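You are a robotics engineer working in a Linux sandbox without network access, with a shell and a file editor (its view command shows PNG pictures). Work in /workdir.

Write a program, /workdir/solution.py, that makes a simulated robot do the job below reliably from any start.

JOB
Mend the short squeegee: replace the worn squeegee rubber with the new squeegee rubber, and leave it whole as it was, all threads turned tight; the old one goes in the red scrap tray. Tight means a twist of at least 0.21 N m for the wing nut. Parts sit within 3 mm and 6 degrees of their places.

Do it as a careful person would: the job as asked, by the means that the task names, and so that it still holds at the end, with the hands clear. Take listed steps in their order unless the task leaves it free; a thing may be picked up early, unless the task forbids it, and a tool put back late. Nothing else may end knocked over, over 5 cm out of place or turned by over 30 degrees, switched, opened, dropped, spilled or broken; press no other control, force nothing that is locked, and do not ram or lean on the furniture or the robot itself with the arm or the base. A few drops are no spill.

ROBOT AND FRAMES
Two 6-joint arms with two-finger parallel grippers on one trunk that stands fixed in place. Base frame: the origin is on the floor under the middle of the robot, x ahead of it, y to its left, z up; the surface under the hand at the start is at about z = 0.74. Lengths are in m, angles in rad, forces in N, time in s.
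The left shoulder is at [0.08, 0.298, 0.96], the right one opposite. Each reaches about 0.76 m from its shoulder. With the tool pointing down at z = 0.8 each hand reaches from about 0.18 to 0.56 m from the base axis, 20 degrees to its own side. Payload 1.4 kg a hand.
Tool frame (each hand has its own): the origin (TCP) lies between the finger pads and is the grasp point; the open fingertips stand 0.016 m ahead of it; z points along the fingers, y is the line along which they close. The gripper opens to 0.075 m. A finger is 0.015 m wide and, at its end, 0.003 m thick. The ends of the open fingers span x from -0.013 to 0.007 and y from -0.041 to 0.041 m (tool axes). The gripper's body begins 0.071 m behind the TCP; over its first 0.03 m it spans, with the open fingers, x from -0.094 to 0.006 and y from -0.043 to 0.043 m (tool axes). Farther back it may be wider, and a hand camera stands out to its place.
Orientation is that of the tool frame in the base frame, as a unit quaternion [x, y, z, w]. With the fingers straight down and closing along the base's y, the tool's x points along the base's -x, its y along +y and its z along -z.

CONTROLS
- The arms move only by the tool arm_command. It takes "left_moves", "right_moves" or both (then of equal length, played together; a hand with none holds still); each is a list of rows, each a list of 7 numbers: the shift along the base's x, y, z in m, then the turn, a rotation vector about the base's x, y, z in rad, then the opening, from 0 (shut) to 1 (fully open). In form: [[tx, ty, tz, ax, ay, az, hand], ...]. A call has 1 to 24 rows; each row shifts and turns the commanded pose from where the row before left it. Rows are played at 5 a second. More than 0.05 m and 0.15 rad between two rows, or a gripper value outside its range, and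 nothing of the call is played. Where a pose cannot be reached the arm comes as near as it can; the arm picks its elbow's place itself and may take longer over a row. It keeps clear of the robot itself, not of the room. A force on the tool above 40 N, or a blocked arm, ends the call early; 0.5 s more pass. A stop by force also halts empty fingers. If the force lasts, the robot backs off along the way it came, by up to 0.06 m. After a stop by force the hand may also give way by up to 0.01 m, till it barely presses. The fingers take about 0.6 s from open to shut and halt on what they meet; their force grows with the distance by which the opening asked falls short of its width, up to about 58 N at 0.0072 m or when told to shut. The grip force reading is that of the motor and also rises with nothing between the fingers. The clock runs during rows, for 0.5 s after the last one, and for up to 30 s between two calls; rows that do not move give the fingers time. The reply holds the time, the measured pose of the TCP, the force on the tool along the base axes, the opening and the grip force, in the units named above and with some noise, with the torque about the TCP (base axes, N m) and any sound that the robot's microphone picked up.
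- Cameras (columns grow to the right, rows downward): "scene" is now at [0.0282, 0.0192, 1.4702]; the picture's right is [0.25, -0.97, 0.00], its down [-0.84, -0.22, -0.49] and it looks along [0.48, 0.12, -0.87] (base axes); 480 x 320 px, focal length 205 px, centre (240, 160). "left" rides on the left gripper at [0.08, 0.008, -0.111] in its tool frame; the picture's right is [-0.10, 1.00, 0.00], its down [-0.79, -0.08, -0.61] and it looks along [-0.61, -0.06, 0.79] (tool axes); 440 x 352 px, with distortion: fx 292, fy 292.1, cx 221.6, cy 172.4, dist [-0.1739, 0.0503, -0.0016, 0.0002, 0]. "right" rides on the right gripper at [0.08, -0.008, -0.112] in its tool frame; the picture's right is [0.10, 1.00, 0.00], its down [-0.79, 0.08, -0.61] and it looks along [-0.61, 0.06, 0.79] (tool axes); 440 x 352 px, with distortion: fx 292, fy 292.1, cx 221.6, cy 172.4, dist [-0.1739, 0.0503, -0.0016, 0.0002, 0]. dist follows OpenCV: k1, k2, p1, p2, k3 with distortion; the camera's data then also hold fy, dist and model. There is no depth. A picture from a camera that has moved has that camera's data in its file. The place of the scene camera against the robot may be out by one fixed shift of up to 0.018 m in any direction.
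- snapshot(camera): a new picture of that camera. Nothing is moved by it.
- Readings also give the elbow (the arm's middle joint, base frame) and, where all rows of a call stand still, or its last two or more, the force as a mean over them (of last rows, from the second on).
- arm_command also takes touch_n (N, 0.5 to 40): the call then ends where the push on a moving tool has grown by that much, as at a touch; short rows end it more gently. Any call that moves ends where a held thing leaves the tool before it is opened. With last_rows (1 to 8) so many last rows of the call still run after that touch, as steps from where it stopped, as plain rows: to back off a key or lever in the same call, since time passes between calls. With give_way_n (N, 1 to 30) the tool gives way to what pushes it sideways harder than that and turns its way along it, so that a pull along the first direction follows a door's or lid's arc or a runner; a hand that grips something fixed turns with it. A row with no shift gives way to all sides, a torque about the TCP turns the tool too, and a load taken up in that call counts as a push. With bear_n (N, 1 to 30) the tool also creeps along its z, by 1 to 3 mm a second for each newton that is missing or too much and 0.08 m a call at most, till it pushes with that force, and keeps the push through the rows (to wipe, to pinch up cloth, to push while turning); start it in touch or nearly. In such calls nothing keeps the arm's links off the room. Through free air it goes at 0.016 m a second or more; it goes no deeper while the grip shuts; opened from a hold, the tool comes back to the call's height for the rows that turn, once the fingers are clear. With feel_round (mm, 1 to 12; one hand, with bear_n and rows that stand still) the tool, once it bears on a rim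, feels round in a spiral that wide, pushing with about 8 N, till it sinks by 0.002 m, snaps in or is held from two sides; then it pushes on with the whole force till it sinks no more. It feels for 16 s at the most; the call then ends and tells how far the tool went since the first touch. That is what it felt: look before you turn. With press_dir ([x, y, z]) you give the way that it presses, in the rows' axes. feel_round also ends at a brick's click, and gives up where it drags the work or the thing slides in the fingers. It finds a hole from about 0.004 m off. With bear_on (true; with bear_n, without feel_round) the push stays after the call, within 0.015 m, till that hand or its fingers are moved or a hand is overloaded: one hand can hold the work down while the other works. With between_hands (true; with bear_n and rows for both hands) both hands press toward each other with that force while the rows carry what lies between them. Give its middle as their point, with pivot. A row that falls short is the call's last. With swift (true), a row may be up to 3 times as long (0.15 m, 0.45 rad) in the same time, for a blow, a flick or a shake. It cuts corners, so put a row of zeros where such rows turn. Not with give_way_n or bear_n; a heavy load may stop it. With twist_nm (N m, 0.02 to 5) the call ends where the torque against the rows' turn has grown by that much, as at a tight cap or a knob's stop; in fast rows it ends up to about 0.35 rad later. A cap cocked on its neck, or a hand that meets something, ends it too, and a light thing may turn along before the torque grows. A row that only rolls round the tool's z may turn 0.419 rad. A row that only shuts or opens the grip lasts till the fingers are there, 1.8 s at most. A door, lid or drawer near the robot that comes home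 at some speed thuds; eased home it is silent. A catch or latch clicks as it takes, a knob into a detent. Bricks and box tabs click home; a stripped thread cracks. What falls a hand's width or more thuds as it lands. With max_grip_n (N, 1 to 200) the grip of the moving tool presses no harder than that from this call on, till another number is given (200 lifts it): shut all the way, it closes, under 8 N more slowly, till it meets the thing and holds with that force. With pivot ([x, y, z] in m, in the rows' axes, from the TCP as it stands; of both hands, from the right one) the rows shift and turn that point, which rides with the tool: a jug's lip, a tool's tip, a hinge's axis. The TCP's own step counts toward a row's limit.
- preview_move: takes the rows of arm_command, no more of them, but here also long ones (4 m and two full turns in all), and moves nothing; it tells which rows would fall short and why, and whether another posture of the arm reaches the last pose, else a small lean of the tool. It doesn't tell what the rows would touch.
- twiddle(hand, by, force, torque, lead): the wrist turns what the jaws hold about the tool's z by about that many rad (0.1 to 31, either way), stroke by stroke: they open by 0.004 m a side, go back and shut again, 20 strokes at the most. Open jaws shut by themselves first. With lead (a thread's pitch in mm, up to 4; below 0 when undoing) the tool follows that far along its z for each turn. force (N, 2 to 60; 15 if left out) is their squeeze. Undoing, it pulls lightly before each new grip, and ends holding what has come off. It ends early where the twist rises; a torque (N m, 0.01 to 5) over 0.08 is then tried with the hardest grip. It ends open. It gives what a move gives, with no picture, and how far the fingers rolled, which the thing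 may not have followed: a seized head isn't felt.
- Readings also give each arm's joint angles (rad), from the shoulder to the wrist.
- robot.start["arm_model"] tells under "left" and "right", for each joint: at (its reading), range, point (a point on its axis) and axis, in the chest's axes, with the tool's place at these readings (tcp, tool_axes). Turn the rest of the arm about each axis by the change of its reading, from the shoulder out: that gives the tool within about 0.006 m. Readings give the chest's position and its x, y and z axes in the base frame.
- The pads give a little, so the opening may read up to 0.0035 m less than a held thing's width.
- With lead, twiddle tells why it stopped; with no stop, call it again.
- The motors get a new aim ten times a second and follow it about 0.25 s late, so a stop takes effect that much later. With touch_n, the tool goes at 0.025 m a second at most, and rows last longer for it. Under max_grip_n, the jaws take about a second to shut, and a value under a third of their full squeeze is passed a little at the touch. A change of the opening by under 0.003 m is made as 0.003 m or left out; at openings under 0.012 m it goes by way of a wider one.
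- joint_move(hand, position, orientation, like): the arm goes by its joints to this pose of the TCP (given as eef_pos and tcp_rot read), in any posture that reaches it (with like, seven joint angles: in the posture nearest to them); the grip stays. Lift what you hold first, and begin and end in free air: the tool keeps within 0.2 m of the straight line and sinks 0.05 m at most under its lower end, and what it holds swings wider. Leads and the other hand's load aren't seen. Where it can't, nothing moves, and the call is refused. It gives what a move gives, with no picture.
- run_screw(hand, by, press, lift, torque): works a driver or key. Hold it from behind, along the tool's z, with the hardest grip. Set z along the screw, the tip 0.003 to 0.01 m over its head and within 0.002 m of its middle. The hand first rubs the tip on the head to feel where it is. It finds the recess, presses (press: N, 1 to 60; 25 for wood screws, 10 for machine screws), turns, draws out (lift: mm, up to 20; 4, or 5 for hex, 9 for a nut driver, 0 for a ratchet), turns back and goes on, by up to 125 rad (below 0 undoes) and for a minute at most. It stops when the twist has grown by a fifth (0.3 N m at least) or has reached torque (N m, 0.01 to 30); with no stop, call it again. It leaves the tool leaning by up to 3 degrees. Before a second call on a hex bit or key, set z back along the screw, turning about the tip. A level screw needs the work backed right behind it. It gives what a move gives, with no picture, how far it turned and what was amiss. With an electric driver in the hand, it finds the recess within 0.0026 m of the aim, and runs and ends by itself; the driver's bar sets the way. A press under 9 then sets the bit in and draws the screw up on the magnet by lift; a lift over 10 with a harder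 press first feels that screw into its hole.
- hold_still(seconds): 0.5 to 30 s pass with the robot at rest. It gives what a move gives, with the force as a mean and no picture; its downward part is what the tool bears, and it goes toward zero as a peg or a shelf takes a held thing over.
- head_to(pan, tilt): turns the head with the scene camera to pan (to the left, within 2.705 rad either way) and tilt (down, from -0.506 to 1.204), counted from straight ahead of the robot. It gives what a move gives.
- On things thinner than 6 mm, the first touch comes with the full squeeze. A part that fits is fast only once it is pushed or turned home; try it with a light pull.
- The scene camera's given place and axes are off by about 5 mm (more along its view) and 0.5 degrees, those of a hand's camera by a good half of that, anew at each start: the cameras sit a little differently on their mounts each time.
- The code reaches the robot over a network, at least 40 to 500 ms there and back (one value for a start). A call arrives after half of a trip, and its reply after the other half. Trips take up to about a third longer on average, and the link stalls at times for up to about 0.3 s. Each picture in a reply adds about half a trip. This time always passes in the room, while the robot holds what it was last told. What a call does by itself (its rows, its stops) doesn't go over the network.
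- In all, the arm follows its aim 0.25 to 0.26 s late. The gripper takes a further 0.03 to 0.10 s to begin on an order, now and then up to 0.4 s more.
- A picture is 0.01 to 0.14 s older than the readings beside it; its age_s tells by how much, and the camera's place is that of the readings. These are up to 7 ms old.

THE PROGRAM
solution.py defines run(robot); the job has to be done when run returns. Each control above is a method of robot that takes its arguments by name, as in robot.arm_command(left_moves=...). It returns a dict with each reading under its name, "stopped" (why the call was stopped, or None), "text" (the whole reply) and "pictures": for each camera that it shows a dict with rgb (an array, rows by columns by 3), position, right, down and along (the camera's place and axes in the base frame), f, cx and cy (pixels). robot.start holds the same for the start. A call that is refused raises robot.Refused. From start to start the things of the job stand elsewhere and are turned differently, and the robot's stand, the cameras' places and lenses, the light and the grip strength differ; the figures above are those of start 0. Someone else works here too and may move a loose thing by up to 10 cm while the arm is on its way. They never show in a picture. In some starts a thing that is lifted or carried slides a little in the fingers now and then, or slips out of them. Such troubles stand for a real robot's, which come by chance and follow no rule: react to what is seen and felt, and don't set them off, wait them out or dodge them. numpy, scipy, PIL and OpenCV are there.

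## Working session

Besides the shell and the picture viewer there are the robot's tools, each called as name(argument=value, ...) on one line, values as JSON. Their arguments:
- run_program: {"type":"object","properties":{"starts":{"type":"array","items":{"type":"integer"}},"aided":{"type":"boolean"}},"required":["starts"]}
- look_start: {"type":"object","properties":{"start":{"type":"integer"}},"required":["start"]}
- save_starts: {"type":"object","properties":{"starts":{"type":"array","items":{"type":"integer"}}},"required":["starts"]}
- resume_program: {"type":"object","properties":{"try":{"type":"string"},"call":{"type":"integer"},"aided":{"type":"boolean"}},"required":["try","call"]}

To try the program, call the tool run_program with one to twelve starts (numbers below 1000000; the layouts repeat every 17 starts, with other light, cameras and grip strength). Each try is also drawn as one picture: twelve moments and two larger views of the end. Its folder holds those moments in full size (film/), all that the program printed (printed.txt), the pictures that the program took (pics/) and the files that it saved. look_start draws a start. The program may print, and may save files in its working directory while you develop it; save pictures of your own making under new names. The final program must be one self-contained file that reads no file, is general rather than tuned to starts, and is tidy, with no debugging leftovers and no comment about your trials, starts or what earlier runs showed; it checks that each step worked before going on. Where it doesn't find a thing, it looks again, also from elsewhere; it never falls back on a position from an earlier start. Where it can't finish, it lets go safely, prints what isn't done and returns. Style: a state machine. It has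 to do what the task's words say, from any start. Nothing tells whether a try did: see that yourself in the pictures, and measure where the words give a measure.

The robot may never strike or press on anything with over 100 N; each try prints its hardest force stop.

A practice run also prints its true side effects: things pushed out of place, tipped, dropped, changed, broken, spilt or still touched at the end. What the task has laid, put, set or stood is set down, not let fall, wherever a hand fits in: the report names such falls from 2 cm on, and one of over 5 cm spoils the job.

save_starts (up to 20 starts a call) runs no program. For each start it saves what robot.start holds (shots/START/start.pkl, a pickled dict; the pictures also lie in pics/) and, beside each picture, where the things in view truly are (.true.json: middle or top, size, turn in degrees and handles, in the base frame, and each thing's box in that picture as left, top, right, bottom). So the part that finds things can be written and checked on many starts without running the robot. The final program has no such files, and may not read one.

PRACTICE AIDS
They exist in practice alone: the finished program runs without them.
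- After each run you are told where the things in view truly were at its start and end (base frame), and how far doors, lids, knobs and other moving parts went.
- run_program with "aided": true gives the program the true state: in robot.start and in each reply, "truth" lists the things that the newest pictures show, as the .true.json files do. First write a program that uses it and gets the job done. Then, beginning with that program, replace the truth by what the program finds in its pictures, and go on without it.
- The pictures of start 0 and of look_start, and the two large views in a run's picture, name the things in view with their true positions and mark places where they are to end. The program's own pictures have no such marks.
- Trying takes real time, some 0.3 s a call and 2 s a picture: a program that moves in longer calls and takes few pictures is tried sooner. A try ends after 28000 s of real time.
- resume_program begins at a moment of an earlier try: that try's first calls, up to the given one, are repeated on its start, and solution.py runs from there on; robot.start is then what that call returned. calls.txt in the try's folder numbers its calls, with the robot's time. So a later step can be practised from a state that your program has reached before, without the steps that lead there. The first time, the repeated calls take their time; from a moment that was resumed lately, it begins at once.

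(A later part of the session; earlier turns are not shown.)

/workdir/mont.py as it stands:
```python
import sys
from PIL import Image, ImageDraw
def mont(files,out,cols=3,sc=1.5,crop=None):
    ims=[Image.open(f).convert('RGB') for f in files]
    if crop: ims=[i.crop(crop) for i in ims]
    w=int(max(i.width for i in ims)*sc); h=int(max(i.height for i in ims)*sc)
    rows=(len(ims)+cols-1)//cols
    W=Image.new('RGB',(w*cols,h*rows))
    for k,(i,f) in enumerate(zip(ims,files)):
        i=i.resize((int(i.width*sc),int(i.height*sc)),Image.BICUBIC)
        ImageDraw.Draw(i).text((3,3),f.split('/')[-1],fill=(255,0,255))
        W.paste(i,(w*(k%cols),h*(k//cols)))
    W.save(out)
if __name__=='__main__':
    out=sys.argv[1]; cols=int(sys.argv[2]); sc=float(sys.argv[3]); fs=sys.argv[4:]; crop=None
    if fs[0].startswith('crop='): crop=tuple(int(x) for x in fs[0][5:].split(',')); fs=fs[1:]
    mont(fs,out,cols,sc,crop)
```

```bash
cd /workdir; cat src/e_cell.py; cat src/b_view.py
```

```text
# ---------------------------------------------------------------- the workplace

class Cell:
    """The two hands, the board's map, and looking."""
    # The left hand's poses for mapping the board: x, y, z and yaw in degrees. The right hand's are mirrored.
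    SURVEY = [(-0.07, 0.03, 0.15, 0), (-0.07, 0.1, 0.14, -40), (-0.03, 0.06, 0.11, -90), (-0.05, 0.2, 0.12, -80),
              (-0.07, 0.24, 0.13, 0), (-0.01, 0.14, 0.08, 30), (-0.085, 0.08, 0.07, 0), (-0.085, 0.0, 0.07, -90)]

    def __init__(self, robot):
        self.robot = robot
        self.hands = [Hand(robot, "left"), Hand(robot, "right")]
        self.board = Board()

    def other(self, hand):
        return self.hands[hand is self.hands[0]]

    def park(self, hand):
        """Takes a hand up and aside."""
        p = apply(twist(hand.errors[9:15]) @ hand.work, (0.24, 0.36 * hand.sign, BOARD_TOP + 0.19))
        self.rise(hand, 0.065)
        hand.unread = np.zeros(6)
        hand.move((*p, yaw_of(hand.work), 0), trim=np.zeros(6), pace=0.045, spin=0.2)
        hand.parked = True

    def find_squeegee_from_afar(self):
        """Sets the work frame roughly, from the head's camera."""
        for head in (None, (0.0, 1.0), (0.35, 0.95), (-0.35, 0.95), (0.0, 0.7)):
            if head:
                for hand in self.hands:
                    if not hand.parked:
                        self.park(hand)
                self.robot.head_to(pan=head[0], tilt=head[1])
            view = View(self.robot.snapshot(camera="scene")["pictures"]["scene"])
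            view.T = frame((0, 0, -BOARD_TOP)) @ view.read
            ground = np.stack(np.meshgrid(np.linspace(0.2, 0.65, 40), np.linspace(-0.4, 0.4, 60), 0), -1).reshape(-1, 3)
            uv = view.pixels(ground)
            ground, (u, v) = ground[view.inside(uv)], uv[view.inside(uv)].round().astype(int).T
            bright = view.lightness[v, u] > np.percentile(view.lightness[v, u], 60) - 0.3
            warm = view.warmth[v, u] > np.percentile(view.warmth[v, u][bright], 10) + 0.2
            if (bright & warm).sum() < 50:
                continue
            view.tone = view.tone_at(ground[bright & warm])
            T, fit = find_pattern([view], BAR_TOP, (0.42, 0.0), 0.35, np.arange(-45, 46, 3) * DEG, SQUEEGEE_PATTERN, 0.003)
            if fit > 0.45:
                for hand in self.hands:
                    hand.work = inv(frame((0, 0, BOARD_TOP - BAR_TOP)) @ T)
                    hand.take_pose()
                return
        raise Trouble("the squeegee was not found")

    def rebase(self, origin, scale=1.0):
        self.board.rebase(origin, scale)
        for hand in self.hands:
            hand.work = inv(origin) @ hand.work
            hand.learn(3)
            hand.take_pose()

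    def centre_on_bar(self):
        """Ties the work frame and its scale to the clamp bar as it lies on the studs."""
        rough, _ = find_pattern(self.board.views, BAR_TOP, (0, 0), 0.04, np.arange(-8, 8.1) * DEG, SQUEEGEE_PATTERN, 0.001)
        rough[2, 3] = 0

        def place(x):
            return rough @ flat_frame(x[0], x[1], 0, x[2]) @ np.diag([1 + x[3]] * 3 + [1]) @ frame((0, 0, BAR_TOP - BAR_HALF[2]))

        shots = [(v, darkness(v), box_shape(v, BAR_HALF), v.hidden) for v in self.board.views
                 if v.inside(v.pixels([(0, -0.03, BAR_TOP), (0, 0.03, BAR_TOP)])).any()]
        x, share = fit_outline(shots, place, (0.004, 0.004, 0.03, 0.03), (8, 6, 4, 2, 2))
        if share < 0.4:
            raise Trouble("the clamp bar was not made out")
        self.rebase(rough @ flat_frame(x[0], x[1], 0, x[2]), 1 + x[3])

    def finger_mask(self, hand, view):
        T, mask = hand.tool_in(view), np.zeros((view.h, view.w), np.uint8)
        for s in (-1, 1):
            for (z0, back0, thick0), (z1, back1, thick1) in (((0.001, -0.007, 0.004), (-0.02, -0.025, 0.008)),
                                                             ((-0.02, -0.025, 0.008), (-0.07, -0.07, 0.03))):
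                P = [(x, s * (hand.width / 2 + y), z) for z, back, thick in ((z0, back0, thick0), (z1, back1, thick1))
                     for x in (back, 0.007) for y in (-0.0005, thick)]
                cv2.fillConvexPoly(mask, cv2.convexHull(view.pixels(apply(T, P)).round().astype(np.int32)), 1)
        mask[int(view.pixels(apply(T, (0.007, 0, -0.075)))[1]):] = 1
        return cv2.dilate(mask, disk(2))

    def within_reach(self, hand, pose):
        """The pose, moved off the trunk or toward the shoulder as far as needed."""
        pose = np.array(pose, float)
        for _ in range(20):
            if hand.clearance(pose) < 0.015:
                pose[0] += 0.01
            elif hand.margin(pose) < 0.05:
                pose[:2] += 0.015 * unit((hand.shoulder() - pose[:3])[:2])
            else:
                break
        return pose

    def survey(self):
        """Maps the board with both hands' cameras, and learns the arms' errors on the way."""
        front = np.stack(np.meshgrid(np.linspace(-0.14, -0.05, 20), np.linspace(-0.3, 0.3, 60), 0), -1).reshape(-1, 3)
        first = max(self.hands, key=lambda h: h.margin((-0.06, 0, 0.15, 0, 0)))
        for hand in (first, self.other(first)):
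            s, hand.parked = hand.sign, False
            for x, y, z, yaw in self.SURVEY:
                hand.move(self.within_reach(hand, (x, s * y, z, s * yaw * DEG, 0)), rest=1)
                view = hand.picture()
                if hand.tone is None:
                    view.tone = hand.tone = view.tone_at(front)
                view.hidden = self.finger_mask(hand, view)
                if not self.board.views:
                    T, fit = find_pattern([view], BAR_TOP, (0, 0), 0.07, np.arange(-12, 12.1, 1) * DEG, SQUEEGEE_PATTERN, 0.001)
                    if fit < 0.3:
                        continue
                    view.T = inv(frame((0, 0, -BAR_TOP)) @ T) @ view.T
                    view.mark_wood(0.006)
                elif not self.board.locate(view, 0.06 if len(hand.sights) < 3 else 0.025):
                    continue
                self.board.views.append(view)
                hand.sights.append((view, hand.q))
                self.board.adjust(3 if len(self.board.views) < 5 else 0)
                if len(self.board.views) == 3:
                    self.centre_on_bar()
                hand.learn(3)
            if len(hand.sights) < 5 or not hand.calibrate_camera([view for view, _ in hand.sights]):
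                raise Trouble(f"the {hand.side} hand could not find its bearings")
            hand.learn(3)
            if hand is first:
                self.park(hand)
        self.board.adjust(4)
        self.centre_on_bar()

    def look(self, hand):
        """A picture. It is sure where the board told its camera's pose; else that rests on the readings."""
        view = hand.picture()
        guess = view.T
        for reach in (0.008, 0.02):
            view.T = guess
            if self.board.locate(view, reach) and np.linalg.norm(gap(view.T, guess) * np.repeat([1, 0.2], 3)) < 0.015:
                view.sure = True
                break
        else:
            view.T = guess
        view.hidden = self.finger_mask(hand, view)
        view.tool = hand.tool_in(view)
        hand.unread = gap(view.tool, hand.believed())
        return view

    def check(self, hand, why):
        """Raises Trouble where a move ended early or the load has left the fingers."""
        part = hand.load
        if part and why:
            hand.jaws(0)
        if part and hand.width < 0.002:
            hand.load = None
            part.T = flat_frame(*(hand.where() @ part.held)[:2, 3], 0, yaw_of(hand.where() @ part.held))
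            part.lost = True
            raise Trouble(f"the {part.name} slipped out of the fingers")
        if why:
            raise (OutOfReach if why == "out of reach" else Trouble)(f"the {hand.side} arm was stopped: {why}")

    def rise(self, hand, height):
        """Goes straight up to at least that height; a load goes in short steps, so that it draws off the studs freely."""
        if not hand.load and hand.pose[2] < height - 0.002:
            self.check(hand, hand.move(np.r_[hand.pose[:2], height, hand.pose[3:]], trim=hand.trim / 2, pace=0.008))
        for _ in range(12):
            if hand.where()[2, 3] > height - (0.003 if hand.load else 0.01):
                break
            self.check(hand, hand.correct(hand.shifted(z=np.clip(height - hand.pose[2], 0, 0.007)), (0.8, 0.8, 0.5)))
        if hand.stopped:
            hand.come_to_rest()

    def travel(self, hand, pose, opening=None):
        """Goes up, across and down to pose, with the other hand out of the way."""
        other = self.other(hand)
        if not other.parked:
            self.park(other)
        hand.parked = False
        height = CARRY_HEIGHT + GRIP_HEIGHT if hand.load else 0.065
        self.rise(hand, height)
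        hand.opening = hand.opening if opening is None else opening
        hand.unread = np.zeros(6)
        above = np.r_[pose[:2], max(height, pose[2]), pose[3:]]
        trim = np.r_[0, 0, np.clip(hand.trim[2] / 2, 0, 0.004), 0, 0, 0]
        pace, spin = (0.015, 0.14) if hand.load else (0.03, 0.25)
        self.check(hand, hand.move(above, trim=trim, pace=pace, spin=spin, rest=1))
        if pose[2] < height - 1e-6:
            self.check(hand, hand.move(pose, pace=0.006, rest=1))

    def lower(self, hand, pose):
        """Goes down to pose in short steps, or until something bears the hand. Returns how far above pose it is."""
        for _ in range(int((hand.pose[2] - pose[2]) / 0.003) + 4):
            arrived = hand.pose[2] < pose[2] + 1e-6
            step = np.r_[pose[:2], max(pose[2], hand.pose[2] - 0.003), pose[3:]]
            self.check(hand, hand.correct(step, (0.4, 0.4, 0.6 * arrived)))
            lag = -hand.miss()[2]
            if hand.bears() and lag > 0.003 or lag > 0.008 or step[2] == pose[2] and (lag < 0.002 or hand.bears()):
                break
        return hand.where()[2, 3] - pose[2]


# ---------------------------------------------------------------- pictures

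class View:
    """A picture and the pose T of its camera."""

    def __init__(self, picture):
        self.rgb = np.asarray(picture["rgb"])
        self.h, self.w = self.rgb.shape[:2]
        self.f = np.array([picture["f"], picture.get("fy", picture["f"])], float)
        self.c = np.array([picture["cx"], picture["cy"]], float) - 0.5
        self.dist = np.array(picture.get("dist", np.zeros(5)), float)
        axes = np.array([picture["right"], picture["down"], picture["along"]], float).T
        self.read = frame(picture["position"], Rotation.from_matrix(axes).as_matrix())
        self.T = self.read
        self.log = np.log(self.rgb.astype(np.float32) + 8)
        soft = cv2.GaussianBlur(self.log, (0, 0), 0.8)
        self.warmth = soft[..., 0] - soft[..., 2]
        self.greenness = soft[..., 1] - (soft[..., 0] + soft[..., 2]) / 2
        self.lightness = soft.mean(2)
        self.tone = self.wood = self.tensor = self.tool = None
        self.sure = False
        self.hidden = np.zeros((self.h, self.w), np.uint8)

    @property
    def eye(self):
        return self.T[:3, 3]

    def gradients(self):
        """The products xx, xy and yy of the colour gradient."""
        if self.tensor is None:
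            soft = cv2.GaussianBlur(self.log, (0, 0), 0.7)
            grey = soft.mean(2, keepdims=True)
            gx, gy = (cv2.Sobel(np.concatenate([grey, 2 * (soft - grey)], 2), -1, *d) / 8 for d in ((1, 0), (0, 1)))
            self.tensor = np.stack([(gx * gx).sum(2), (gx * gy).sum(2), (gy * gy).sum(2)], -1)
        return self.tensor

    def lens(self, Q):
        z = np.maximum(Q[..., 2], 1e-3)
        x, y = Q[..., 0] / z, Q[..., 1] / z
        k1, k2, p1, p2, k3 = self.dist.tolist()
        r2 = np.minimum(x * x + y * y, 2.5)
        k = 1 + r2 * (k1 + r2 * (k2 + r2 * k3))
        u = x * k + 2 * p1 * x * y + p2 * (r2 + 2 * x * x)
        v = y * k + p1 * (r2 + 2 * y * y) + 2 * p2 * x * y
        (fx, fy), (cx, cy) = self.f.tolist(), self.c.tolist()
        return np.stack([u * fx + cx, v * fy + cy], -1)

    def pixels(self, P):
        return self.lens((np.asarray(P) - self.eye) @ self.T[:3, :3])

    def inside(self, uv, margin=0):
        return (uv >= margin).all(-1) & (uv < np.array([self.w, self.h]) - 1 - margin).all(-1)

    def rays(self, uv):
        K = np.array([[self.f[0], 0, self.c[0]], [0, self.f[1], self.c[1]], [0, 0, 1]])
        n = cv2.undistortPointsIter(np.asarray(uv, float).reshape(-1, 1, 2), K, self.dist, None, None,
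                                    (cv2.TERM_CRITERIA_COUNT, 20, 0)).reshape(-1, 2)
        return np.c_[n, np.ones(len(n))] @ self.T[:3, :3].T

    def hit(self, uv, z=0.0):
        d = self.rays(uv)
        return self.eye + d * ((z - self.eye[2]) / d[:, 2])[:, None]

    def grid(self, plane, shape, step):
        """Pixels of a grid that starts at the origin of the frame plane and runs along its x and y."""
        M = (inv(self.T) @ plane).astype(np.float32)
        i = np.arange(shape[0], dtype=np.float32)[:, None, None] * step
        j = np.arange(shape[1], dtype=np.float32)[None, :, None] * step
        return self.lens(M[:3, 3] + i * M[:3, 0] + j * M[:3, 1]).astype(np.float32)

    def slide(self, P):
        """How the board points P under fixed pixels move when the camera is nudged."""
        d = P - self.eye
        J = np.concatenate([np.tile(np.eye(3), (len(d), 1, 1)), np.cross(d[:, None], np.eye(3))], 2)
        return J[:, :2] - (d[:, :2] / d[:, 2:])[:, :, None] * J[:, 2:]

    def cover(self, T, lo, hi):
        """Mask of the box from lo to hi in the frame T."""
        axes = [np.linspace(a, b, n) for a, b, n in zip(lo, hi, (5, 7, 2))]
        uv = self.pixels(apply(T, np.stack(np.meshgrid(*axes), -1).reshape(-1, 3)))
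        mask = np.zeros((self.h, self.w), np.uint8)
        cv2.fillConvexPoly(mask, cv2.convexHull(np.clip(uv, -2000, 2000).round().astype(np.int32)), 1)
        return mask

    def tone_at(self, P):
        """The typical colour of the picture at the points P."""
        uv = self.pixels(P)
        u, v = uv[self.inside(uv)].round().astype(int).T
        lit = self.lightness[v, u] > np.percentile(self.lightness[v, u], 80) - 0.5
        return np.array([np.median(c[v, u][lit]) for c in (self.warmth, self.greenness, self.lightness)])

    def mark_wood(self, margin=0.0):
        """Marks the bare board with its specks."""
        warm, green, light = self.tone
        m = (abs(self.warmth - warm) < 0.17) & (abs(self.greenness - green) < 0.07) & (self.lightness > light - 0.9)
        m = cv2.morphologyEx(m.astype(np.uint8), cv2.MORPH_OPEN, disk(2))
        _, label, stats, _ = cv2.connectedComponentsWithStats(1 - m, connectivity=4)
        speck = stats[:, cv2.CC_STAT_AREA] < 700
        speck[0] = True
        grow = np.array([margin, margin, 0])
        m = speck[label].astype(np.uint8) * (1 - self.cover(np.eye(4), HOLDER_BOX[0] - grow, HOLDER_BOX[1] + grow))
        m[[0, -1]] = m[:, [0, -1]] = 0
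        self.wood = cv2.erode(m, disk(3))

    def colour(self, name):
        """How much each pixel has that colour, from 0 to 1, judged against the board's tone."""
        warm, green, light = (c - t for c, t in zip((self.warmth, self.greenness, self.lightness), self.tone))
        if name == "dark":
            sheen = ramp(light, -0.2, -0.45) * ramp(warm, -0.27, -0.34)
            return np.maximum(ramp(light, -0.55, -1.0) * ramp(warm, 0.35, 0.1), sheen) * ramp(green, 0.25, 0.1)
        if name == "green":
            return ramp(green, 0.15, 0.4)
        if name == "red":
            return ramp(green, -0.14, -0.26)
        return ramp(warm, 0.2, 0.45) * ramp(green, -0.25, -0.12)


def find_pattern(views, z, centre, reach, yaws, patches, step=0.002):
    """Finds a flat pattern at the height z. A patch is (colour, weight, x from, x to, half length).

    Returns its frame and how well it fits, 1 at best."""
    rim = int(np.ceil(max(max(abs(p[2]), abs(p[3]), p[4]) for p in patches) / step)) + 1
    n = int(reach / step) + rim
    plane = frame((centre[0] - n * step, centre[1] - n * step, z))
    seen, colours = 0, {p[0]: 0 for p in patches}
    for view in views:
        uv = view.grid(plane, (2 * n + 1, 2 * n + 1), step)
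        weight = cv2.remap(1 - view.hidden.astype(np.float32), uv, None, cv2.INTER_NEAREST)
        seen = seen + weight
        for name in colours:
            colours[name] = colours[name] + weight * cv2.remap(view.colour(name), uv, None, cv2.INTER_LINEAR)
    layers = {name: c / np.maximum(seen, 1) for name, c in colours.items()}
    layers["seen"] = np.minimum(seen, 1)
    best, m = (-np.inf, None), 2 * (n - rim) + 1
    for yaw in yaws:
        M = cv2.getRotationMatrix2D((n, n), -yaw / DEG, 1)
        sums = {name: cv2.integral(cv2.warpAffine(layer, M, seen.shape)) for name, layer in layers.items()}
        fit = 0
        for name, weight, x0, x1, half in patches:
            a, b, c, d = (rim + int(round(e / step + 0.5 + 1e-6)) for e in (x0, x1, -half, half))
            total, area = (S[b:b + m, d:d + m] - S[a:a + m, d:d + m] - S[b:b + m, c:c + m] + S[a:a + m, c:c + m]
                           for S in (sums[name], sums["seen"]))
            size = (b - a) * (d - c)
            fit = fit + weight * (total + 0.25 * (size - area)) / size
        i, j = np.unravel_index(np.argmax(fit), fit.shape)
        if fit[i, j] > best[0]:
            best = (fit[i, j], flat_frame(centre[0], centre[1], z, yaw) @ frame(((i + rim - n) * step, (j + rim - n) * step, 0)))
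    return best[1], best[0]


def slab_pattern(colour, half, border=0.008):
    """A rectangle of one colour with none of it round about."""
    x, y = half[:2]
    ratio = (x + border) * (y + border) / (x * y)
    return [(colour, 1 + 0.5 / (ratio - 1), -x, x, y), (colour, -0.5 * ratio / (ratio - 1), -x - border, x + border, y + border)]


SQUEEGEE_PATTERN = [("dark", 0.4, -0.011, 0.011, 0.08), ("orange", 0.5, -0.034, -0.011, 0.08),
                    ("orange", 0.4, 0.035, 0.059, 0.08), ("orange", -0.3, -0.011, 0.03, 0.08),
                    ("orange", -0.6, -0.06, 0.085, 0.12), ("dark", -0.5, -0.06, 0.085, 0.12)]


def box_outline(eye, half, step=0.003):
    """Points along the outline of a box about the origin as seen from eye, with directions and inner points."""
    points, along = [], []
    for k in range(3):
        a, b = (i for i in range(3) if i != k)
        for sa in (-1, 1):
            for sb in (-1, 1):
                if (sa * eye[a] > half[a]) != (sb * eye[b] > half[b]):
                    q = np.zeros((max(2, int(2 * half[k] / step)), 3))
                    q[:, k] = np.linspace(-1, 1, len(q)) * (half[k] - 0.002)
                    q[:, a], q[:, b] = sa * half[a], sb * half[b]
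                    points.append(q)
                    along.append(np.tile(np.eye(3)[k], (len(q), 1)))
    points, along = np.vstack(points), np.vstack(along)
    return points, along, points * along


def finger_outline(width):
    """The same for the two fingertips, from the point between them, in the tool's axes."""
    edges = [((5.8, 0.7, 0), (5.8, 1.9, 0), 3), ((5.8, 2.9, -2), (5.8, 5.5, -16), 12),
             ((3.8, 0, 0), (-3.9, 0, 0), 7), ((-7.6, 0, -2), (-23.1, 0.4, -20), 12)]
    points = np.vstack([np.linspace(a, b, n) for a, b, n in edges]) / 1000 + (0, width / 2 + 0.0003, 0)
    along = np.vstack([np.tile(unit(np.subtract(b, a)), (n, 1)) for a, b, n in edges])
    inner = np.tile((0, width / 2 + 0.002, -0.01), (len(points), 1))
    return tuple(np.vstack([a, a * (1, -1, 1)]) for a in (points, along, inner))


def outline_pixels(view, T, outline):
    """Pixels and outward normals of an outline that is given in the frame T."""
    points, along, inner = outline
    uv = view.pixels(apply(T, points))
    normal = unit((view.pixels(apply(T, points + along * 1e-4)) - uv)[:, ::-1] * (1, -1))
    return uv, normal * np.sign(((uv - view.pixels(apply(T, inner))) * normal).sum(1))[:, None]


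def find_edges(image, uv, normal, reach, least):
    """Along each normal, the place where the image falls most steeply."""
    d = np.arange(-reach - 1.5, reach + 1.6, 0.5)
    side = normal[:, ::-1] * (1, -1)
    profile = sum(sample(image, (uv + side * k)[:, None] + normal[:, None] * d[:, None]) for k in (-1, 0, 1)) / 3
    fall, d = (profile[:, :-4] - profile[:, 4:]) / 2, d[2:-2]
    k = np.argmax(fall[:, 1:-1] * (1 - 0.4 * (d[1:-1] / (reach + 1)) ** 2), 1) + 1
    a, b, c = (fall[np.arange(len(k)), k + i] for i in (-1, 0, 1))
    offset = d[k] + 0.5 * np.clip((a - c) / np.minimum(2 * (a - 2 * b + c), -1e-9), -1, 1)
    return uv + normal * offset[:, None], (b > least) & (b >= a) & (b >= c)


def fit_outline(shots, place, spread, reaches, least=4.0):
    """Fits an outline to the edges in pictures.

    A shot is (view, image that is high inside the outline, outline as a function of the frame, hidden
    pixels or None); place gives the frame from parameters that are expected within spread of zero.
    Returns the parameters and the share of the outline in view that was found."""
    x = np.zeros(len(spread) + 1)
    for reach in reaches:
        seen, expected = [], 0
        for view, image, shape, hidden in shots:
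            outline = shape(place(x))
            uv, normal = outline_pixels(view, place(x), outline)
            visible = view.inside(uv, 3)
            if hidden is not None:
                visible &= sample(hidden, uv[None])[0] == 0
            edge, ok = find_edges(image, uv, normal, reach, least)
            ok &= visible
            expected += visible.sum()
            seen.append((view, outline[0][ok], edge[ok], normal[ok]))

        def misses(y):
            T = place(y)
            return np.concatenate([((v.pixels(apply(T, P)) - e) * n).sum(1) + y[-1] for v, P, e, n in seen])

        scale, prior = max(0.3, reach / 8), np.r_[spread, 0.3]
        for _ in range(4):
            r = misses(x)
            J = np.stack([(misses(x + e) - r) / 1e-3 for e in np.diag(prior) * 1e-3], 1)
            w = 1 / (1 + (r / scale) ** 2) / (2 * scale) ** 2
            x = x - prior * np.linalg.solve((J.T * w) @ J + np.eye(len(x)), (J.T * w) @ r + x / prior)
    return x[:-1], (abs(misses(x)) < 0.8).sum() / max(expected, 20)


def box_shape(view, half):
    return lambda T: box_outline(apply(inv(T), view.eye), half)


def darkness(view):
    return -np.minimum(view.rgb.max(2), 130).astype(np.float32)


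def circle_edges(x, y, z, radius, n):
    a = (np.arange(n) + 0.5) * 2 * np.pi / n
    return np.c_[x + radius * np.cos(a), y + radius * np.sin(a), z + 0 * a, -np.sin(a), np.cos(a), 0 * a]


def line_edges(a, b, n):
    a, b = np.array(a, float), np.array(b, float)
    return np.c_[a + (np.arange(n)[:, None] + 0.5) / n * (b - a), np.tile(unit(b - a), (n, 1))]


def nut_edges():
    """Points and directions of the edges on a wing nut's upper side; its wings lie along x."""
    edges = [circle_edges(0, 0, HUB_TOP, 0.0065, 28), circle_edges(0, 0, HUB_TOP, 0.003, 16)]
    for s in (-1, 1):
        root, peak, end = (np.array([s * r, 0, z]) for r, z in ((0.0055, HUB_TOP), WING_PEAK, WING_END))
        side = np.array([0, 0.0018, 0])
        edges += [line_edges(a + t, b + t, n) for a, b, n in ((root, peak, 4), (peak, end, 3)) for t in (side, -side)]
        edges += [line_edges(a - side, a + side, 2) for a in (peak, end)]
    return np.vstack(edges)


def held_nut_edges(near):
    """Those edges of a nut between the fingers that run across its wings; near is the camera's side of it along x."""
    top, bottom = circle_edges(0, 0, HUB_TOP, 0.0065, 48), circle_edges(0, 0, 0, 0.0065, 48)
    beside = (abs(top[:, 1]) > 0.002) & (abs(top[:, 1]) < 0.0055)
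    far_wing = [line_edges((-near * x, -0.0015, z), (-near * x, 0.0015, z), 5) for x, z in (WING_PEAK, WING_END)]
    return np.vstack([top[beside], bottom[beside & (bottom[:, 0] * near > 0)], *far_wing])


def stud_edges(eye, foot):
    """The same for a stud that shows from the height foot up, as seen from eye."""
    side = 0.003 * unit(np.cross(eye, (0, 0, 1)))
    rim, base = circle_edges(0, 0, STUD_TOP - 0.0007, 0.003, 20), circle_edges(0, 0, foot, 0.0033, 16)
    return np.vstack([circle_edges(0, 0, STUD_TOP, 0.0023, 8), rim[rim[:, :2] @ eye[:2] < 0], base[base[:, :2] @ eye[:2] > 0]]
                     + [line_edges(t + (0, 0, foot + 0.001), t + (0, 0, STUD_TOP - 0.001), 10) for t in (side, -side)])


def edge_fit(view, edges, frames):
    """How clearly the edges show, from 0 to 1, with the thing in each of the frames."""
    if len(frames) > 4000:
        return np.concatenate([edge_fit(view, edges, frames[k:k + 4000]) for k in range(0, len(frames), 4000)])
    M = (inv(view.T) @ frames).astype(np.float32)
    points, along = (edges[:, k:k + 3].astype(np.float32) @ M[:, :3, :3].transpose(0, 2, 1) for k in (0, 3))
    points += M[:, None, :3, 3]
    uv = view.lens(points)
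    t = unit(view.lens(points + along * np.float32(1e-3)) - uv)
    J = cv2.remap(view.gradients(), uv, None, cv2.INTER_CUBIC)
    across = J[..., 0] * t[..., 1] ** 2 - 2 * J[..., 1] * t[..., 0] * t[..., 1] + J[..., 2] * t[..., 0] ** 2
    across, askew = np.sqrt(np.maximum([across, J[..., 0] + J[..., 2] - across], 0))
    seen = cv2.remap(1 - view.hidden, uv, None, cv2.INTER_NEAREST)
    return (seen * (across - askew) / (across + askew + 0.05)).sum(1) / np.maximum(seen.sum(1), 0.7 * len(edges))


def match_edges(shots, T, reach, step):
    """Seeks a thing within reach of the frame T: shifts and turns about its own axes.

    A shot is (view, edges). Returns the best frame and its fit."""
    reach, step = np.array(reach, float), np.array(step, float)
    best, counts = np.zeros(6), np.round(reach / step)
    for _ in range(7):
        X = best + np.stack(np.meshgrid(*(np.arange(-n, n + 1) for n in counts)), -1).reshape(-1, 6) * step
        frames = np.tile(np.eye(4), (len(X), 1, 1))
        frames[:, :3, 3], frames[:, :3, :3] = X[:, :3], Rotation.from_rotvec(X[:, 3:]).as_matrix()
        frames = T @ frames
        fit = np.mean([edge_fit(view, edges, frames) for view, edges in shots], 0)
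        k = np.argmax(fit)
        best, counts, step = X[k], np.sign(reach), step * 0.6
    return frames[k], fit[k]
```

```bash
cd /workdir; cat devlib.py | head -150; cat replay.py; cat brief.py; cat build.sh
```

```text
import sys, pickle, time, traceback, builtins, os, glob
sys.path.insert(0,'/workdir')
import numpy as np
np.set_printoptions(suppress=True,linewidth=170,precision=2)
import core
from core import *
_f=open('dev.txt','w')
SPY=[None]
def log(*a,end='\n'):
    _f.write((f'[{SPY[0].n}] ' if SPY[0] and log.fresh else '')+' '.join(str(x) for x in a)+end); _f.flush(); log.fresh=end=='\n'
log.fresh=True
core.print=log
class Spy:
    def __init__(s,robot): s._r=robot; s.start=robot.start; s.Refused=robot.Refused; s.n=0; s.truth=None; s.clock=0; SPY[0]=s; s.pics=0
    def __getattr__(s,name):
        f=getattr(s._r,name)
        def g(**kw):
            r=f(**kw); s.n+=1
            if r.get('truth'): s.truth=r['truth']
            if r.get('pictures'): s.pics+=1
            s.clock=r.get('clock',s.clock)
            if r.get('stopped'): log('STOP',r['stopped'],r['text'][:200].replace('\n',' '))
            for k in r:
                if 'sound' in k or 'heard' in k: log('SOUND',r[k])
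            return r
        return g
U=np.repeat([1e3,1/DEG],3)
def PP(T): return np.r_[T[:3,3]*1e3,turn_of(T[:3,:3])/DEG]
def things(robot,*names):
    return [(t['name'][:9],[round(x*1000) for x in t['centre']],round(t['yaw']),t['tilt']) for t in (robot.truth or []) if 'centre' in t and any(n in t['name'] for n in names)]
def attach(job,robot):
    job.robot=robot
    for h in job.hands: h.robot=robot
def slim(v):
    import copy
    v=copy.copy(v); v.log=v.warmth=v.greenness=v.lightness=v.tensor=None; return v
def fat(v):
    v.log = np.log(v.rgb.astype(np.float32) + 8); soft = cv2.GaussianBlur(v.log, (0, 0), 0.8)
    v.warmth = soft[..., 0] - soft[..., 2]; v.greenness = soft[..., 1] - (soft[..., 0] + soft[..., 2]) / 2; v.lightness = soft.mean(2); return v
def save(job,name):
    r=job.robot; job.calls=r.n; attach(job,None)
    views=job.board.views; sights=[h.sights for h in job.hands]
    if len(glob.glob('s_*.pkl')): 
        job.board.views=[]
        for h in job.hands: h.sights=[]
    pickle.dump(job,open(name,'wb')); attach(job,r); job.board.views=views
    for h,s in zip(job.hands,sights): h.sights=s
def load(path,robot):
    job=pickle.load(open(path,'rb')); attach(job,robot); robot.n=job.calls; return job
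VIEWS=[]
_look=Cell.look
def look(self,hand):
    v=_look(self,hand); VIEWS.append((self.robot.n,getattr(self,'state',''),hand.side,slim(v)))
    log('   look',hand.side[0],'' if v.sure else 'UNSURE',v.tool[:3,3]*1e3,'miss',hand.miss()*U,'F',hand.force,'w',hand.width,things(self.robot,*WATCH.get(self.state,('nut',))) if self.robot.truth else '')
    return v
WATCH={'remove_bar':('bar','holder'),'scrap_old':('worn','holder','tray'),'fit_new':('new','holder'),'fit_bar':('bar','new','holder')}
Cell.look=look
_swing=Handling.swing
SPYSWING=[False]
def swing(self,hand,nut,angle,**o):
    why=_swing(self,hand,nut,angle,**o)
    if SPYSWING[0] and abs(angle)>1:
        self.robot.snapshot(camera=hand.side); log(things(self.robot,'holder'),end=' ')
    return why
Handling.swing=swing
def told(cls,name,fmt):
    f=getattr(cls,name)
    def g(self,*a,**k):
        r=f(self,*a,**k); log('  ',name,fmt(self,r,*a)); return r
    setattr(cls,name,g)
told(Slab,'follow',lambda s,r,*a:(s.name,r,PP(s.T).round(1).tolist()))
told(Slab,'spot',lambda s,r,*a:(s.name,r,PP(s.T).round(1).tolist()))
told(Tray,'spot',lambda s,r,*a:(s.name,r,PP(s.T).round(1).tolist()))
told(Nut,'spot',lambda s,r,*a:(s.end,r,PP(s.T).round(1).tolist()))
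told(Nut,'follow',lambda s,r,*a:(s.end,r))
told(Holder,'spot',lambda s,r,*a:(r,PP(s.T).round(1).tolist()))
told(Handling,'gauge',lambda s,r,h,n:(round(r,2),PP(n.T).round(1).tolist()))
told(Handling,'slide_home',lambda s,r,*a:round(r*1e3,1))
told(Handling,'press_down',lambda s,r,*a:'')
def drive(robot,path=None,until=None,patch=None):
    robot=Spy(robot); t=time.time()
    try:
        job=load(path,robot) if path else Job(robot)
        if patch: patch(job)
        while job.state in job.STEPS and job.state!=until and job.tries[job.state,job.nut.end]<job.TRIES:
            log('=== STATE',job.state,job.nut.end,'clock',robot.clock,'pics',robot.pics,'real %.0f'%(time.time()-t))
            job.step()
            save(job,f's_{robot.n}.pkl')
        if job.state!=until: job.finish()
        log('=== END',job.state,'clock',robot.clock,'pics',robot.pics,'real %.0f'%(time.time()-t),{k:v for k,v in job.tries.items() if v>1})
        print(job.state,{k:v for k,v in job.tries.items() if v>1})
    except Exception: log(traceback.format_exc()); print('EXC')
    pickle.dump(VIEWS,open('views.pkl','wb'))
told(Handling,'push_flat',lambda s,r,p:'')
told(Handling,'draw_clear',lambda s,r,p:'')
def drops(robot,path,name,spots,after=None):
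    """Dev only: lets a slab fall at given places and tries to take it again."""
    robot=Spy(robot); res=[]
    try:
        job=load(path,robot); part=getattr(job,name); key={'old':'worn','new':'new','bar':'bar'}[name]
        WATCH[job.state]=(key,'tray')
        goal=job.place_in_tray() if name=='old' else job.holder.stud(0,PLATE_TOP)
        for spot in list(spots)+[None]:
            n0=robot.n
            for t in range(8):
                try: hand=job.pick(part,goal); break
                except job.setbacks as e:
                    log('failed:',e)
                    for h in job.hands: job.attempt(job.free_hand,h)
            else:
                res.append('FAIL'); break
            job.look(hand); log('### HELD after',t,'failures',robot.n-n0,'calls; roll in hand %.1f'%(np.arctan2(*(hand.where()@part.held)[2,[0,2]])/DEG),things(robot,key)); res.append((t,robot.n-n0))
            if spot is None: break
            x,y,yaw=spot
            T=flat_frame(x,y,0,yaw*DEG)@frame((-part.middle[0,3],0,0))
            if abs(wrap(yaw_of(part.T)))>np.pi/2: T=part.turned(T)
            try: job.travel(hand,job.pose_for(hand,T,CARRY_HEIGHT))
            except Trouble as e: log('failed:',e); continue
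            hand.jaws(hand.width+0.014); hand.load=None; part.T=T; part.lost=True
            job.attempt(job.free_hand,hand); job.look(hand); log('### DROPPED at',spot,things(robot,key))
        if after and res[-1]!='FAIL':
            save(job,f's_{robot.n}.pkl'); s=job.state
            while job.state==s and job.tries[job.state,job.nut.end]<job.TRIES: job.step()
            res.append(job.state)
        save(job,f's_{robot.n}.pkl'); print(res)
    except Exception: log(traceback.format_exc()); print('EXC',res)
    pickle.dump(VIEWS,open('views.pkl','wb'))
def drop1(robot,path,name,spots):
    """Dev only: lets a slab fall at one place (chosen by a file), then runs the state."""
    robot=Spy(robot); res=[]
    try:
        job=load(path,robot); part=getattr(job,name); key={'old':'worn','new':'new','bar':'bar'}[name]
        job.pushes=Counter(); job.holder.seen=True
        for h in job.hands: h.stopped=False
        s=job.state; WATCH[s]=(key,'tray')
        goal=job.place_in_tray() if name=='old' else job.holder.stud(0,PLATE_TOP)
        for spot in spots:
            for t in range(5):
                try: hand=job.pick(part,goal); break
                except job.setbacks as e:
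                    log('failed:',e)
                    for h in job.hands: job.attempt(job.free_hand,h)
            else:
                res.append('NOPICK'); break
            x,y,yaw=spot
            T=flat_frame(x,y,0,yaw*DEG)@frame((-part.middle[0,3],0,0))
            if abs(wrap(yaw_of(part.T)))>np.pi/2: T=part.turned(T)
            try: job.travel(hand,job.pose_for(hand,T,CARRY_HEIGHT))
            except Trouble as e: log('failed:',e); continue
            hand.jaws(hand.width+0.014); hand.load=None; part.T=T; part.lost=True
"""Offline: rebuild views from a run's pictures with a pickled job of the same start."""
import pickle,numpy as np,glob,sys,json,cv2
import devlib
import __main__
class Refused(Exception): pass
__main__.Refused=Refused
from core import *
import core
from PIL import Image
from devlib import PP
def say(*a): sys.stdout.write(' '.join(str(x) for x in a)+'\n')
core.print=say; devlib.log=say
def pic(path):
    d=json.load(open(path[:-4]+'.json')); d['rgb']=np.array(Image.open(path).convert('RGB')); return d
def relook(job,path,width=None):
    side='left' if 'left' in path else 'right'
    hand=job.hands[side=='right']; d=pic(path)
    class R:
        n=0; truth=None
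        def snapshot(s,camera): return {'pictures':{camera:d}}
    hand.robot=R()
    hand.read=View(d).read@inv(hand.mount)
    p=pose_of(hand.work@hand.read,0.0); p=pose_of(hand.work@hand.read,hand.bearing(p))
    hand.q,ok=hand.chain.inverse(hand.read,hand.guess_joints(p))
    if width is not None: hand.width=width
    return devlib._look(job,hand)
def draw(view,boxes,path,S=2):
    im=cv2.resize(view.rgb[...,::-1].copy(),None,fx=S,fy=S,interpolation=cv2.INTER_CUBIC)
    for (T,half),c in zip(boxes,[(0,0,255),(255,0,0),(0,255,0),(255,0,255),(0,255,255)]*5):
        pts=box_outline(apply(inv(T),view.eye),half,0.002)[0]
        for p in view.pixels(apply(T,pts)): cv2.circle(im,tuple(((p+0.5)*S).astype(int).tolist()),1,c,-1)
    if path: cv2.imwrite(path,im)
    return im
import sys,re
run,a,b=sys.argv[1],int(sys.argv[2]),int(sys.argv[3]); mode=sys.argv[4] if len(sys.argv)>4 else ''
for l in open(f'/workdir/runs/{run}/dev.txt'):
    m=re.match(r'\[(\d+)\]',l)
    if m and not a<=int(m.group(1))<=b: continue
    if ' look ' in l:
        if 'l' not in mode: continue
        m=re.search(r"^(\[\d+\]).*?look (\w) *(\w*) *\[([^\]]*)\].*miss \[([^\]]*)\] F \[([^\]]*)\] w ([0-9.]+)(.*)",l.strip())
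        r=lambda s,n=3:' '.join('%.0f'%float(x) for x in s.split()[:n])
        t=re.search(r"\('\w+ \w+', ([^)]*)\)",m.group(8))
        print(m.group(1),m.group(2),m.group(3),r(m.group(4)),'m',r(m.group(5)),'F',r(m.group(6)),'w',m.group(7),t.group(1) if t else '')
    elif 'spot' in l or 'follow' in l:
        if 's' in mode and ('scrap tray' not in l or 't' in mode): print(re.sub(r'\.\d','',l.strip())[:100])
    elif 'step:' not in l: print(l.strip()[:170])
#!/bin/bash
cd /workdir; cat src/[a-y]_*.py > core.py
```

```bash
cd /workdir; P=runs/070_start90/pics; python mont.py my/m90c.png 4 0.85 $P/784_right.png $P/789_right.png $P/791_right.png $P/793_right.png $P/795_right.png $P/798_left.png $P/805_right.png $P/807_right.png $P/809_right.png $P/815_right.png $P/817_right.png $P/819_right.png; ls runs/*/views.pkl | wc -l; ls runs/047_start37/*.pkl; df -h /workdir | tail -1; grep -h "wing nut'" -r runs/*/dev.txt | grep -o "('wing nut'[^)]*)" | awk -F, '{t=$NF; gsub(/[) ]/,"",t); if (t+0>20) print}' | sort | uniq -c | sort -rn | head
```

```text
25
runs/047_start37/s_151.pkl
runs/047_start37/s_178.pkl
runs/047_start37/s_292.pkl
runs/047_start37/s_315.pkl
runs/047_start37/s_341.pkl
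runs/047_start37/s_375.pkl
runs/047_start37/s_432.pkl
runs/047_start37/s_477.pkl
runs/047_start37/s_520.pkl
runs/047_start37/s_658.pkl
runs/047_start37/s_697.pkl
runs/047_start37/s_824.pkl
runs/047_start37/s_892.pkl
runs/047_start37/s_900.pkl
/dev/vda        252G   11G   71G  13% /
    265 ('wing nut', [377, -12, 755], 0, 114)
      6 ('wing nut', [527, 30, 766], -93, 144)
```

View /workdir/my/m90c.png

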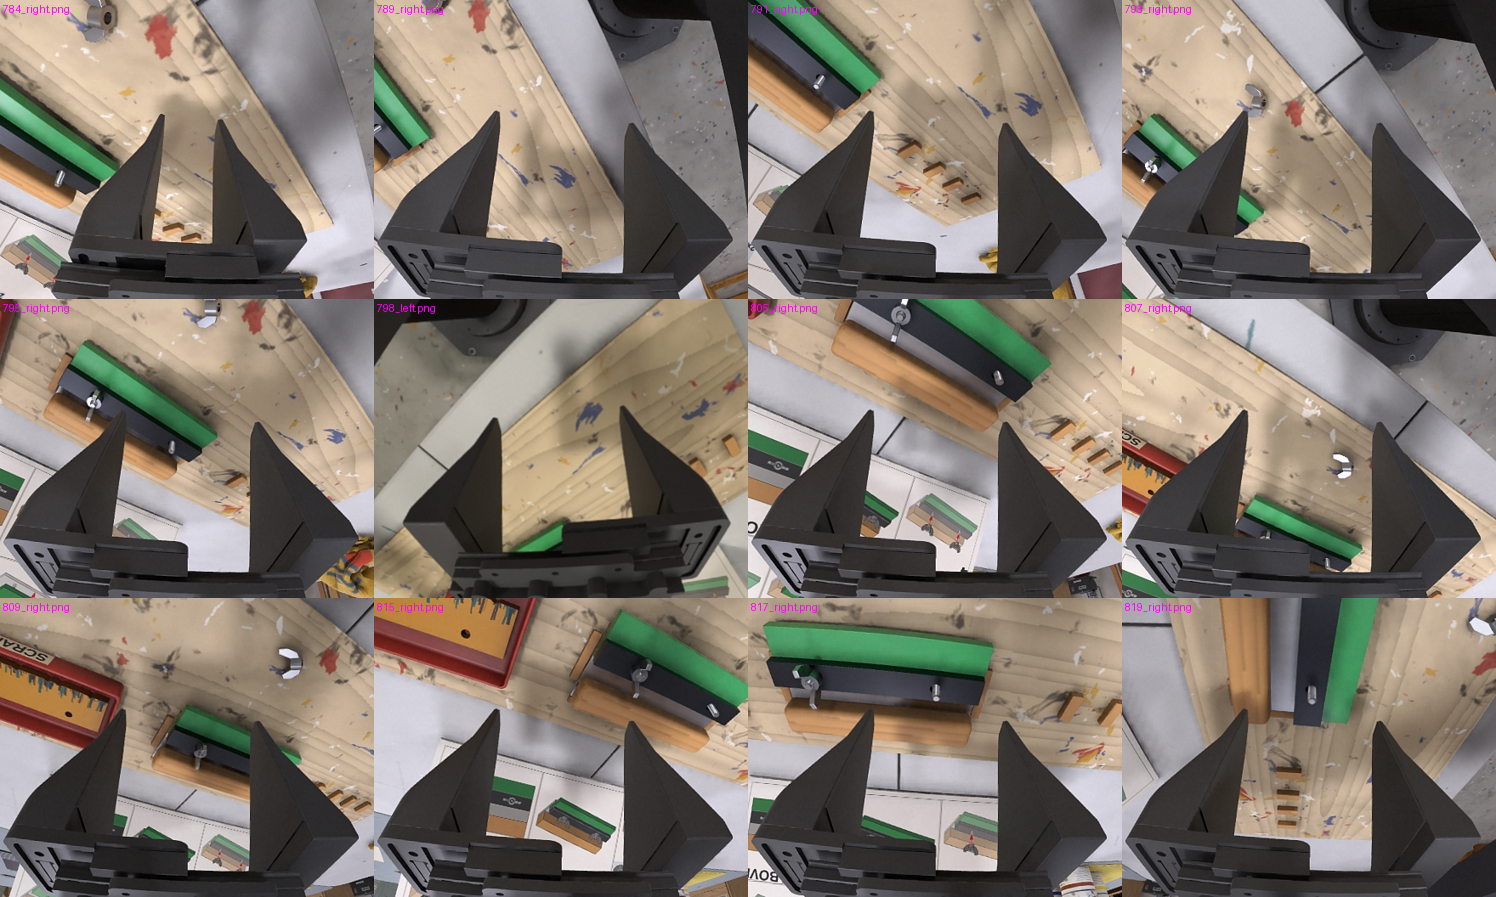

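```bash
cd /workdir; grep -l "377, -12, 755" runs/*/dev.txt; grep -l "527, 30, 766" runs/*/dev.txt; for f in $(grep -l "377, -12, 755" runs/*/dev.txt) $(grep -l "527, 30, 766" runs/*/dev.txt); do echo == $f; ls $(dirname $f); n=$(grep -n -m1 "377, -12, 755\|527, 30, 766" $f | cut -d: -f1); sed -n "$((n-8)),$((n+3))p" $f | cut -c1-260; done; echo; echo moved nuts; grep -c "slipped" runs/*/printed.txt runs/*/dev.txt | grep -v ":0" | head -50; grep -h "wing nut slipped" runs/*/dev.txt runs/*/printed.txt | head
```

```text
runs/036_start32/dev.txt
runs/019_start9/dev.txt
== runs/036_start32/dev.txt
calls.txt
dev.txt
film.png
printed.txt
s_1003.pkl
s_1071.pkl
s_1143.pkl
s_1219.pkl
s_1287.pkl
s_1363.pkl
s_157.pkl
s_180.pkl
s_295.pkl
s_318.pkl
s_338.pkl
s_366.pkl
s_398.pkl
s_421.pkl
s_550.pkl
s_598.pkl
s_641.pkl
s_772.pkl
s_867.pkl
s_935.pkl
solution.py
[586] follow clamp bar [ 0. -0.  0. -0. -0.  0.] 0.71 0.72
[586] over studs [-0.63  0.11 36.76 -0.11  0.23  0.5 ] [-2.31 -1.54  1.31]
[595]    look r  [ -0.66 -17.22  17.77] miss [ 0.39 -0.78 -1.49  0.04 -0.07 -0.17] F [-5.41 -3.51  3.88] w 0.0211 [('new squee', [443, -90, 759], -90, 0), ('clamp bar', [455, -89, 768], -90, 1), ('squeegee ', [479, -90, 767], -90, 0)]
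[595] follow clamp bar [ 0.  0.  0.  0.  0. -0.] 0.51 0.51
[595] short of seat -0.0 felt 1.1 [-5.41 -3.51  3.88]
[598]    look r  [  0.65 -16.36  23.04] miss [-1.31 -0.86  6.74  0.04 -0.17  0.09] F [ 0.9  0.2 -2.6] w 0.0321 [('new squee', [443, -90, 759], -90, 0), ('clamp bar', [455, -89, 768], -90, 0), ('squeegee ', [479, -90, 767], -90, 0)]
[598] clamp bar True [-0.42  0.64  0.06 -0.15  0.12  0.06]
[598] === STATE fit_nut -1 clock 889.7 pics 103 real 1131
[601]    look r  [  0.04 -43.44  65.45] miss [-0.04 -1.56  4.55  0.04 -0.31 -2.22] F [ 6.1  3.4 -0.6] w 0.0751 [('wing nut', [377, -12, 755], 0, 114), ('wing nut', [383, -143, 758], -150, 0)]
[603]    look r  [  3.62 -47.47  66.18] miss [-3.62  2.47  3.82  0.2   0.35  0.3 ] F [ 6.1  1.5 -1.3] w 0.0751 [('wing nut', [377, -12, 755], 0, 114), ('wing nut', [383, -143, 758], -150, 0)]
[603] studs (-1,): [-0.59 -0.52] -0.00 fit 0.61
[606]    look r  [-74.25 -60.22  40.57] miss [-0.95  0.97 -0.57 -0.17 -0.16 -1.41] F [-0.1 -0.7  1.8] w 0.0297 [('wing nut', [377, -12, 755], 0, 114), ('wing nut', [368, -231, 758], -157, 0)]
== runs/019_start9/dev.txt
calls.txt
dev.txt
film.png
printed.txt
s_112.pkl
s_147.pkl
s_174.pkl
s_248.pkl
s_298.pkl
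s_356.pkl
s_365.pkl
s_374.pkl
s_383.pkl
solution.py
views.pkl
[332]    look r  [ -4.67 -42.78  47.54] miss [ 4.35 -2.64  3.46 -1.36 -1.21 -0.66] F [ 8.6  6.5 -0.2] w 0.0433 [('wing nut', [430, 120, 758], 156, 0), ('wing nut', [506, 15, 788], 108, 4)]
[336]    look r  [ -0.58 -40.3   55.59] miss [ 0.26 -5.12 -4.59 -1.15  0.36 -0.21] F [-8.85 -6.23 -0.18] w 0.0433 [('wing nut', [430, 120, 758], 156, 0), ('wing nut', [506, 15, 788], 108, 4)]
[336] nut -1: [  0.61 -45.68  30.06] 106 fit 0.41 drag [-0.34 -0.36 -0.38]
[339]    look r  [  1.34 -46.89  46.43] miss [-0.74  1.2  -4.37 -0.84 -0.37  1.43] F [1.2 1.7 2.2] w 0.0433 [('wing nut', [430, 120, 758], 156, 0), ('wing nut', [506, 15, 788], 108, 4)]
[340] stroke 0 [ 0.1 -1.6  0.2] [ 0.1 -1.6  0.2] 0 w 0.0117 F [-8.8 -7.3  0.4] tw -0.55
[347] stroke 1 [-2.  -4.2  0. ] [-1.2  0.2 -1.1] 3 w 0.0117 F [-8.9 -6.4 -0.1] tw -0.53
[353] stroke 2 [-2.2 -3.1 -6.9] [-1.1 -1.  -0.4] 2 unscrew the wing nuts: the grip missed the hub of the wing nut
[356] === STATE unscrew_nut -1 clock 538.4 pics 45 real 608
[360]    look r  [  3.16 -47.43  46.17] miss [-2.55  1.74  4.83 -0.23  0.54  1.17] F [5.5 3.  0.1] w 0.0427 [('wing nut', [430, 120, 758], 156, 0), ('wing nut', [527, 30, 766], -93, 144)]
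[364]    look r  [ -0.26 -42.94  49.53] miss [ 0.86 -2.75  1.47 -0.38  0.24 -0.74] F [-3.58 -2.48 -0.32] w 0.0427 [('wing nut', [430, 120, 758], 156, 0), ('wing nut', [527, 30, 766], -93, 144)]
[364] nut -1: [  1.03 -45.39  28.15] 68 fit 0.12 drag [0.06 0.09 0.06]
[364] unscrew the wing nuts: the wing nut was not seen on its stud

moved nuts
runs/030_start14/printed.txt:2
runs/039_start38/printed.txt:1
runs/039_start39/printed.txt:1
runs/039_start42/printed.txt:1
runs/039_start48/printed.txt:1
runs/053_start56/printed.txt:1
runs/066_start63/printed.txt:1
runs/070_start70/printed.txt:1
runs/025_start9/dev.txt:1
runs/034_start16/dev.txt:1
runs/034_start18/dev.txt:1
runs/034_start22/dev.txt:1
runs/036_start32/dev.txt:2
runs/037_start21/dev.txt:1
runs/047_start38/dev.txt:1
```

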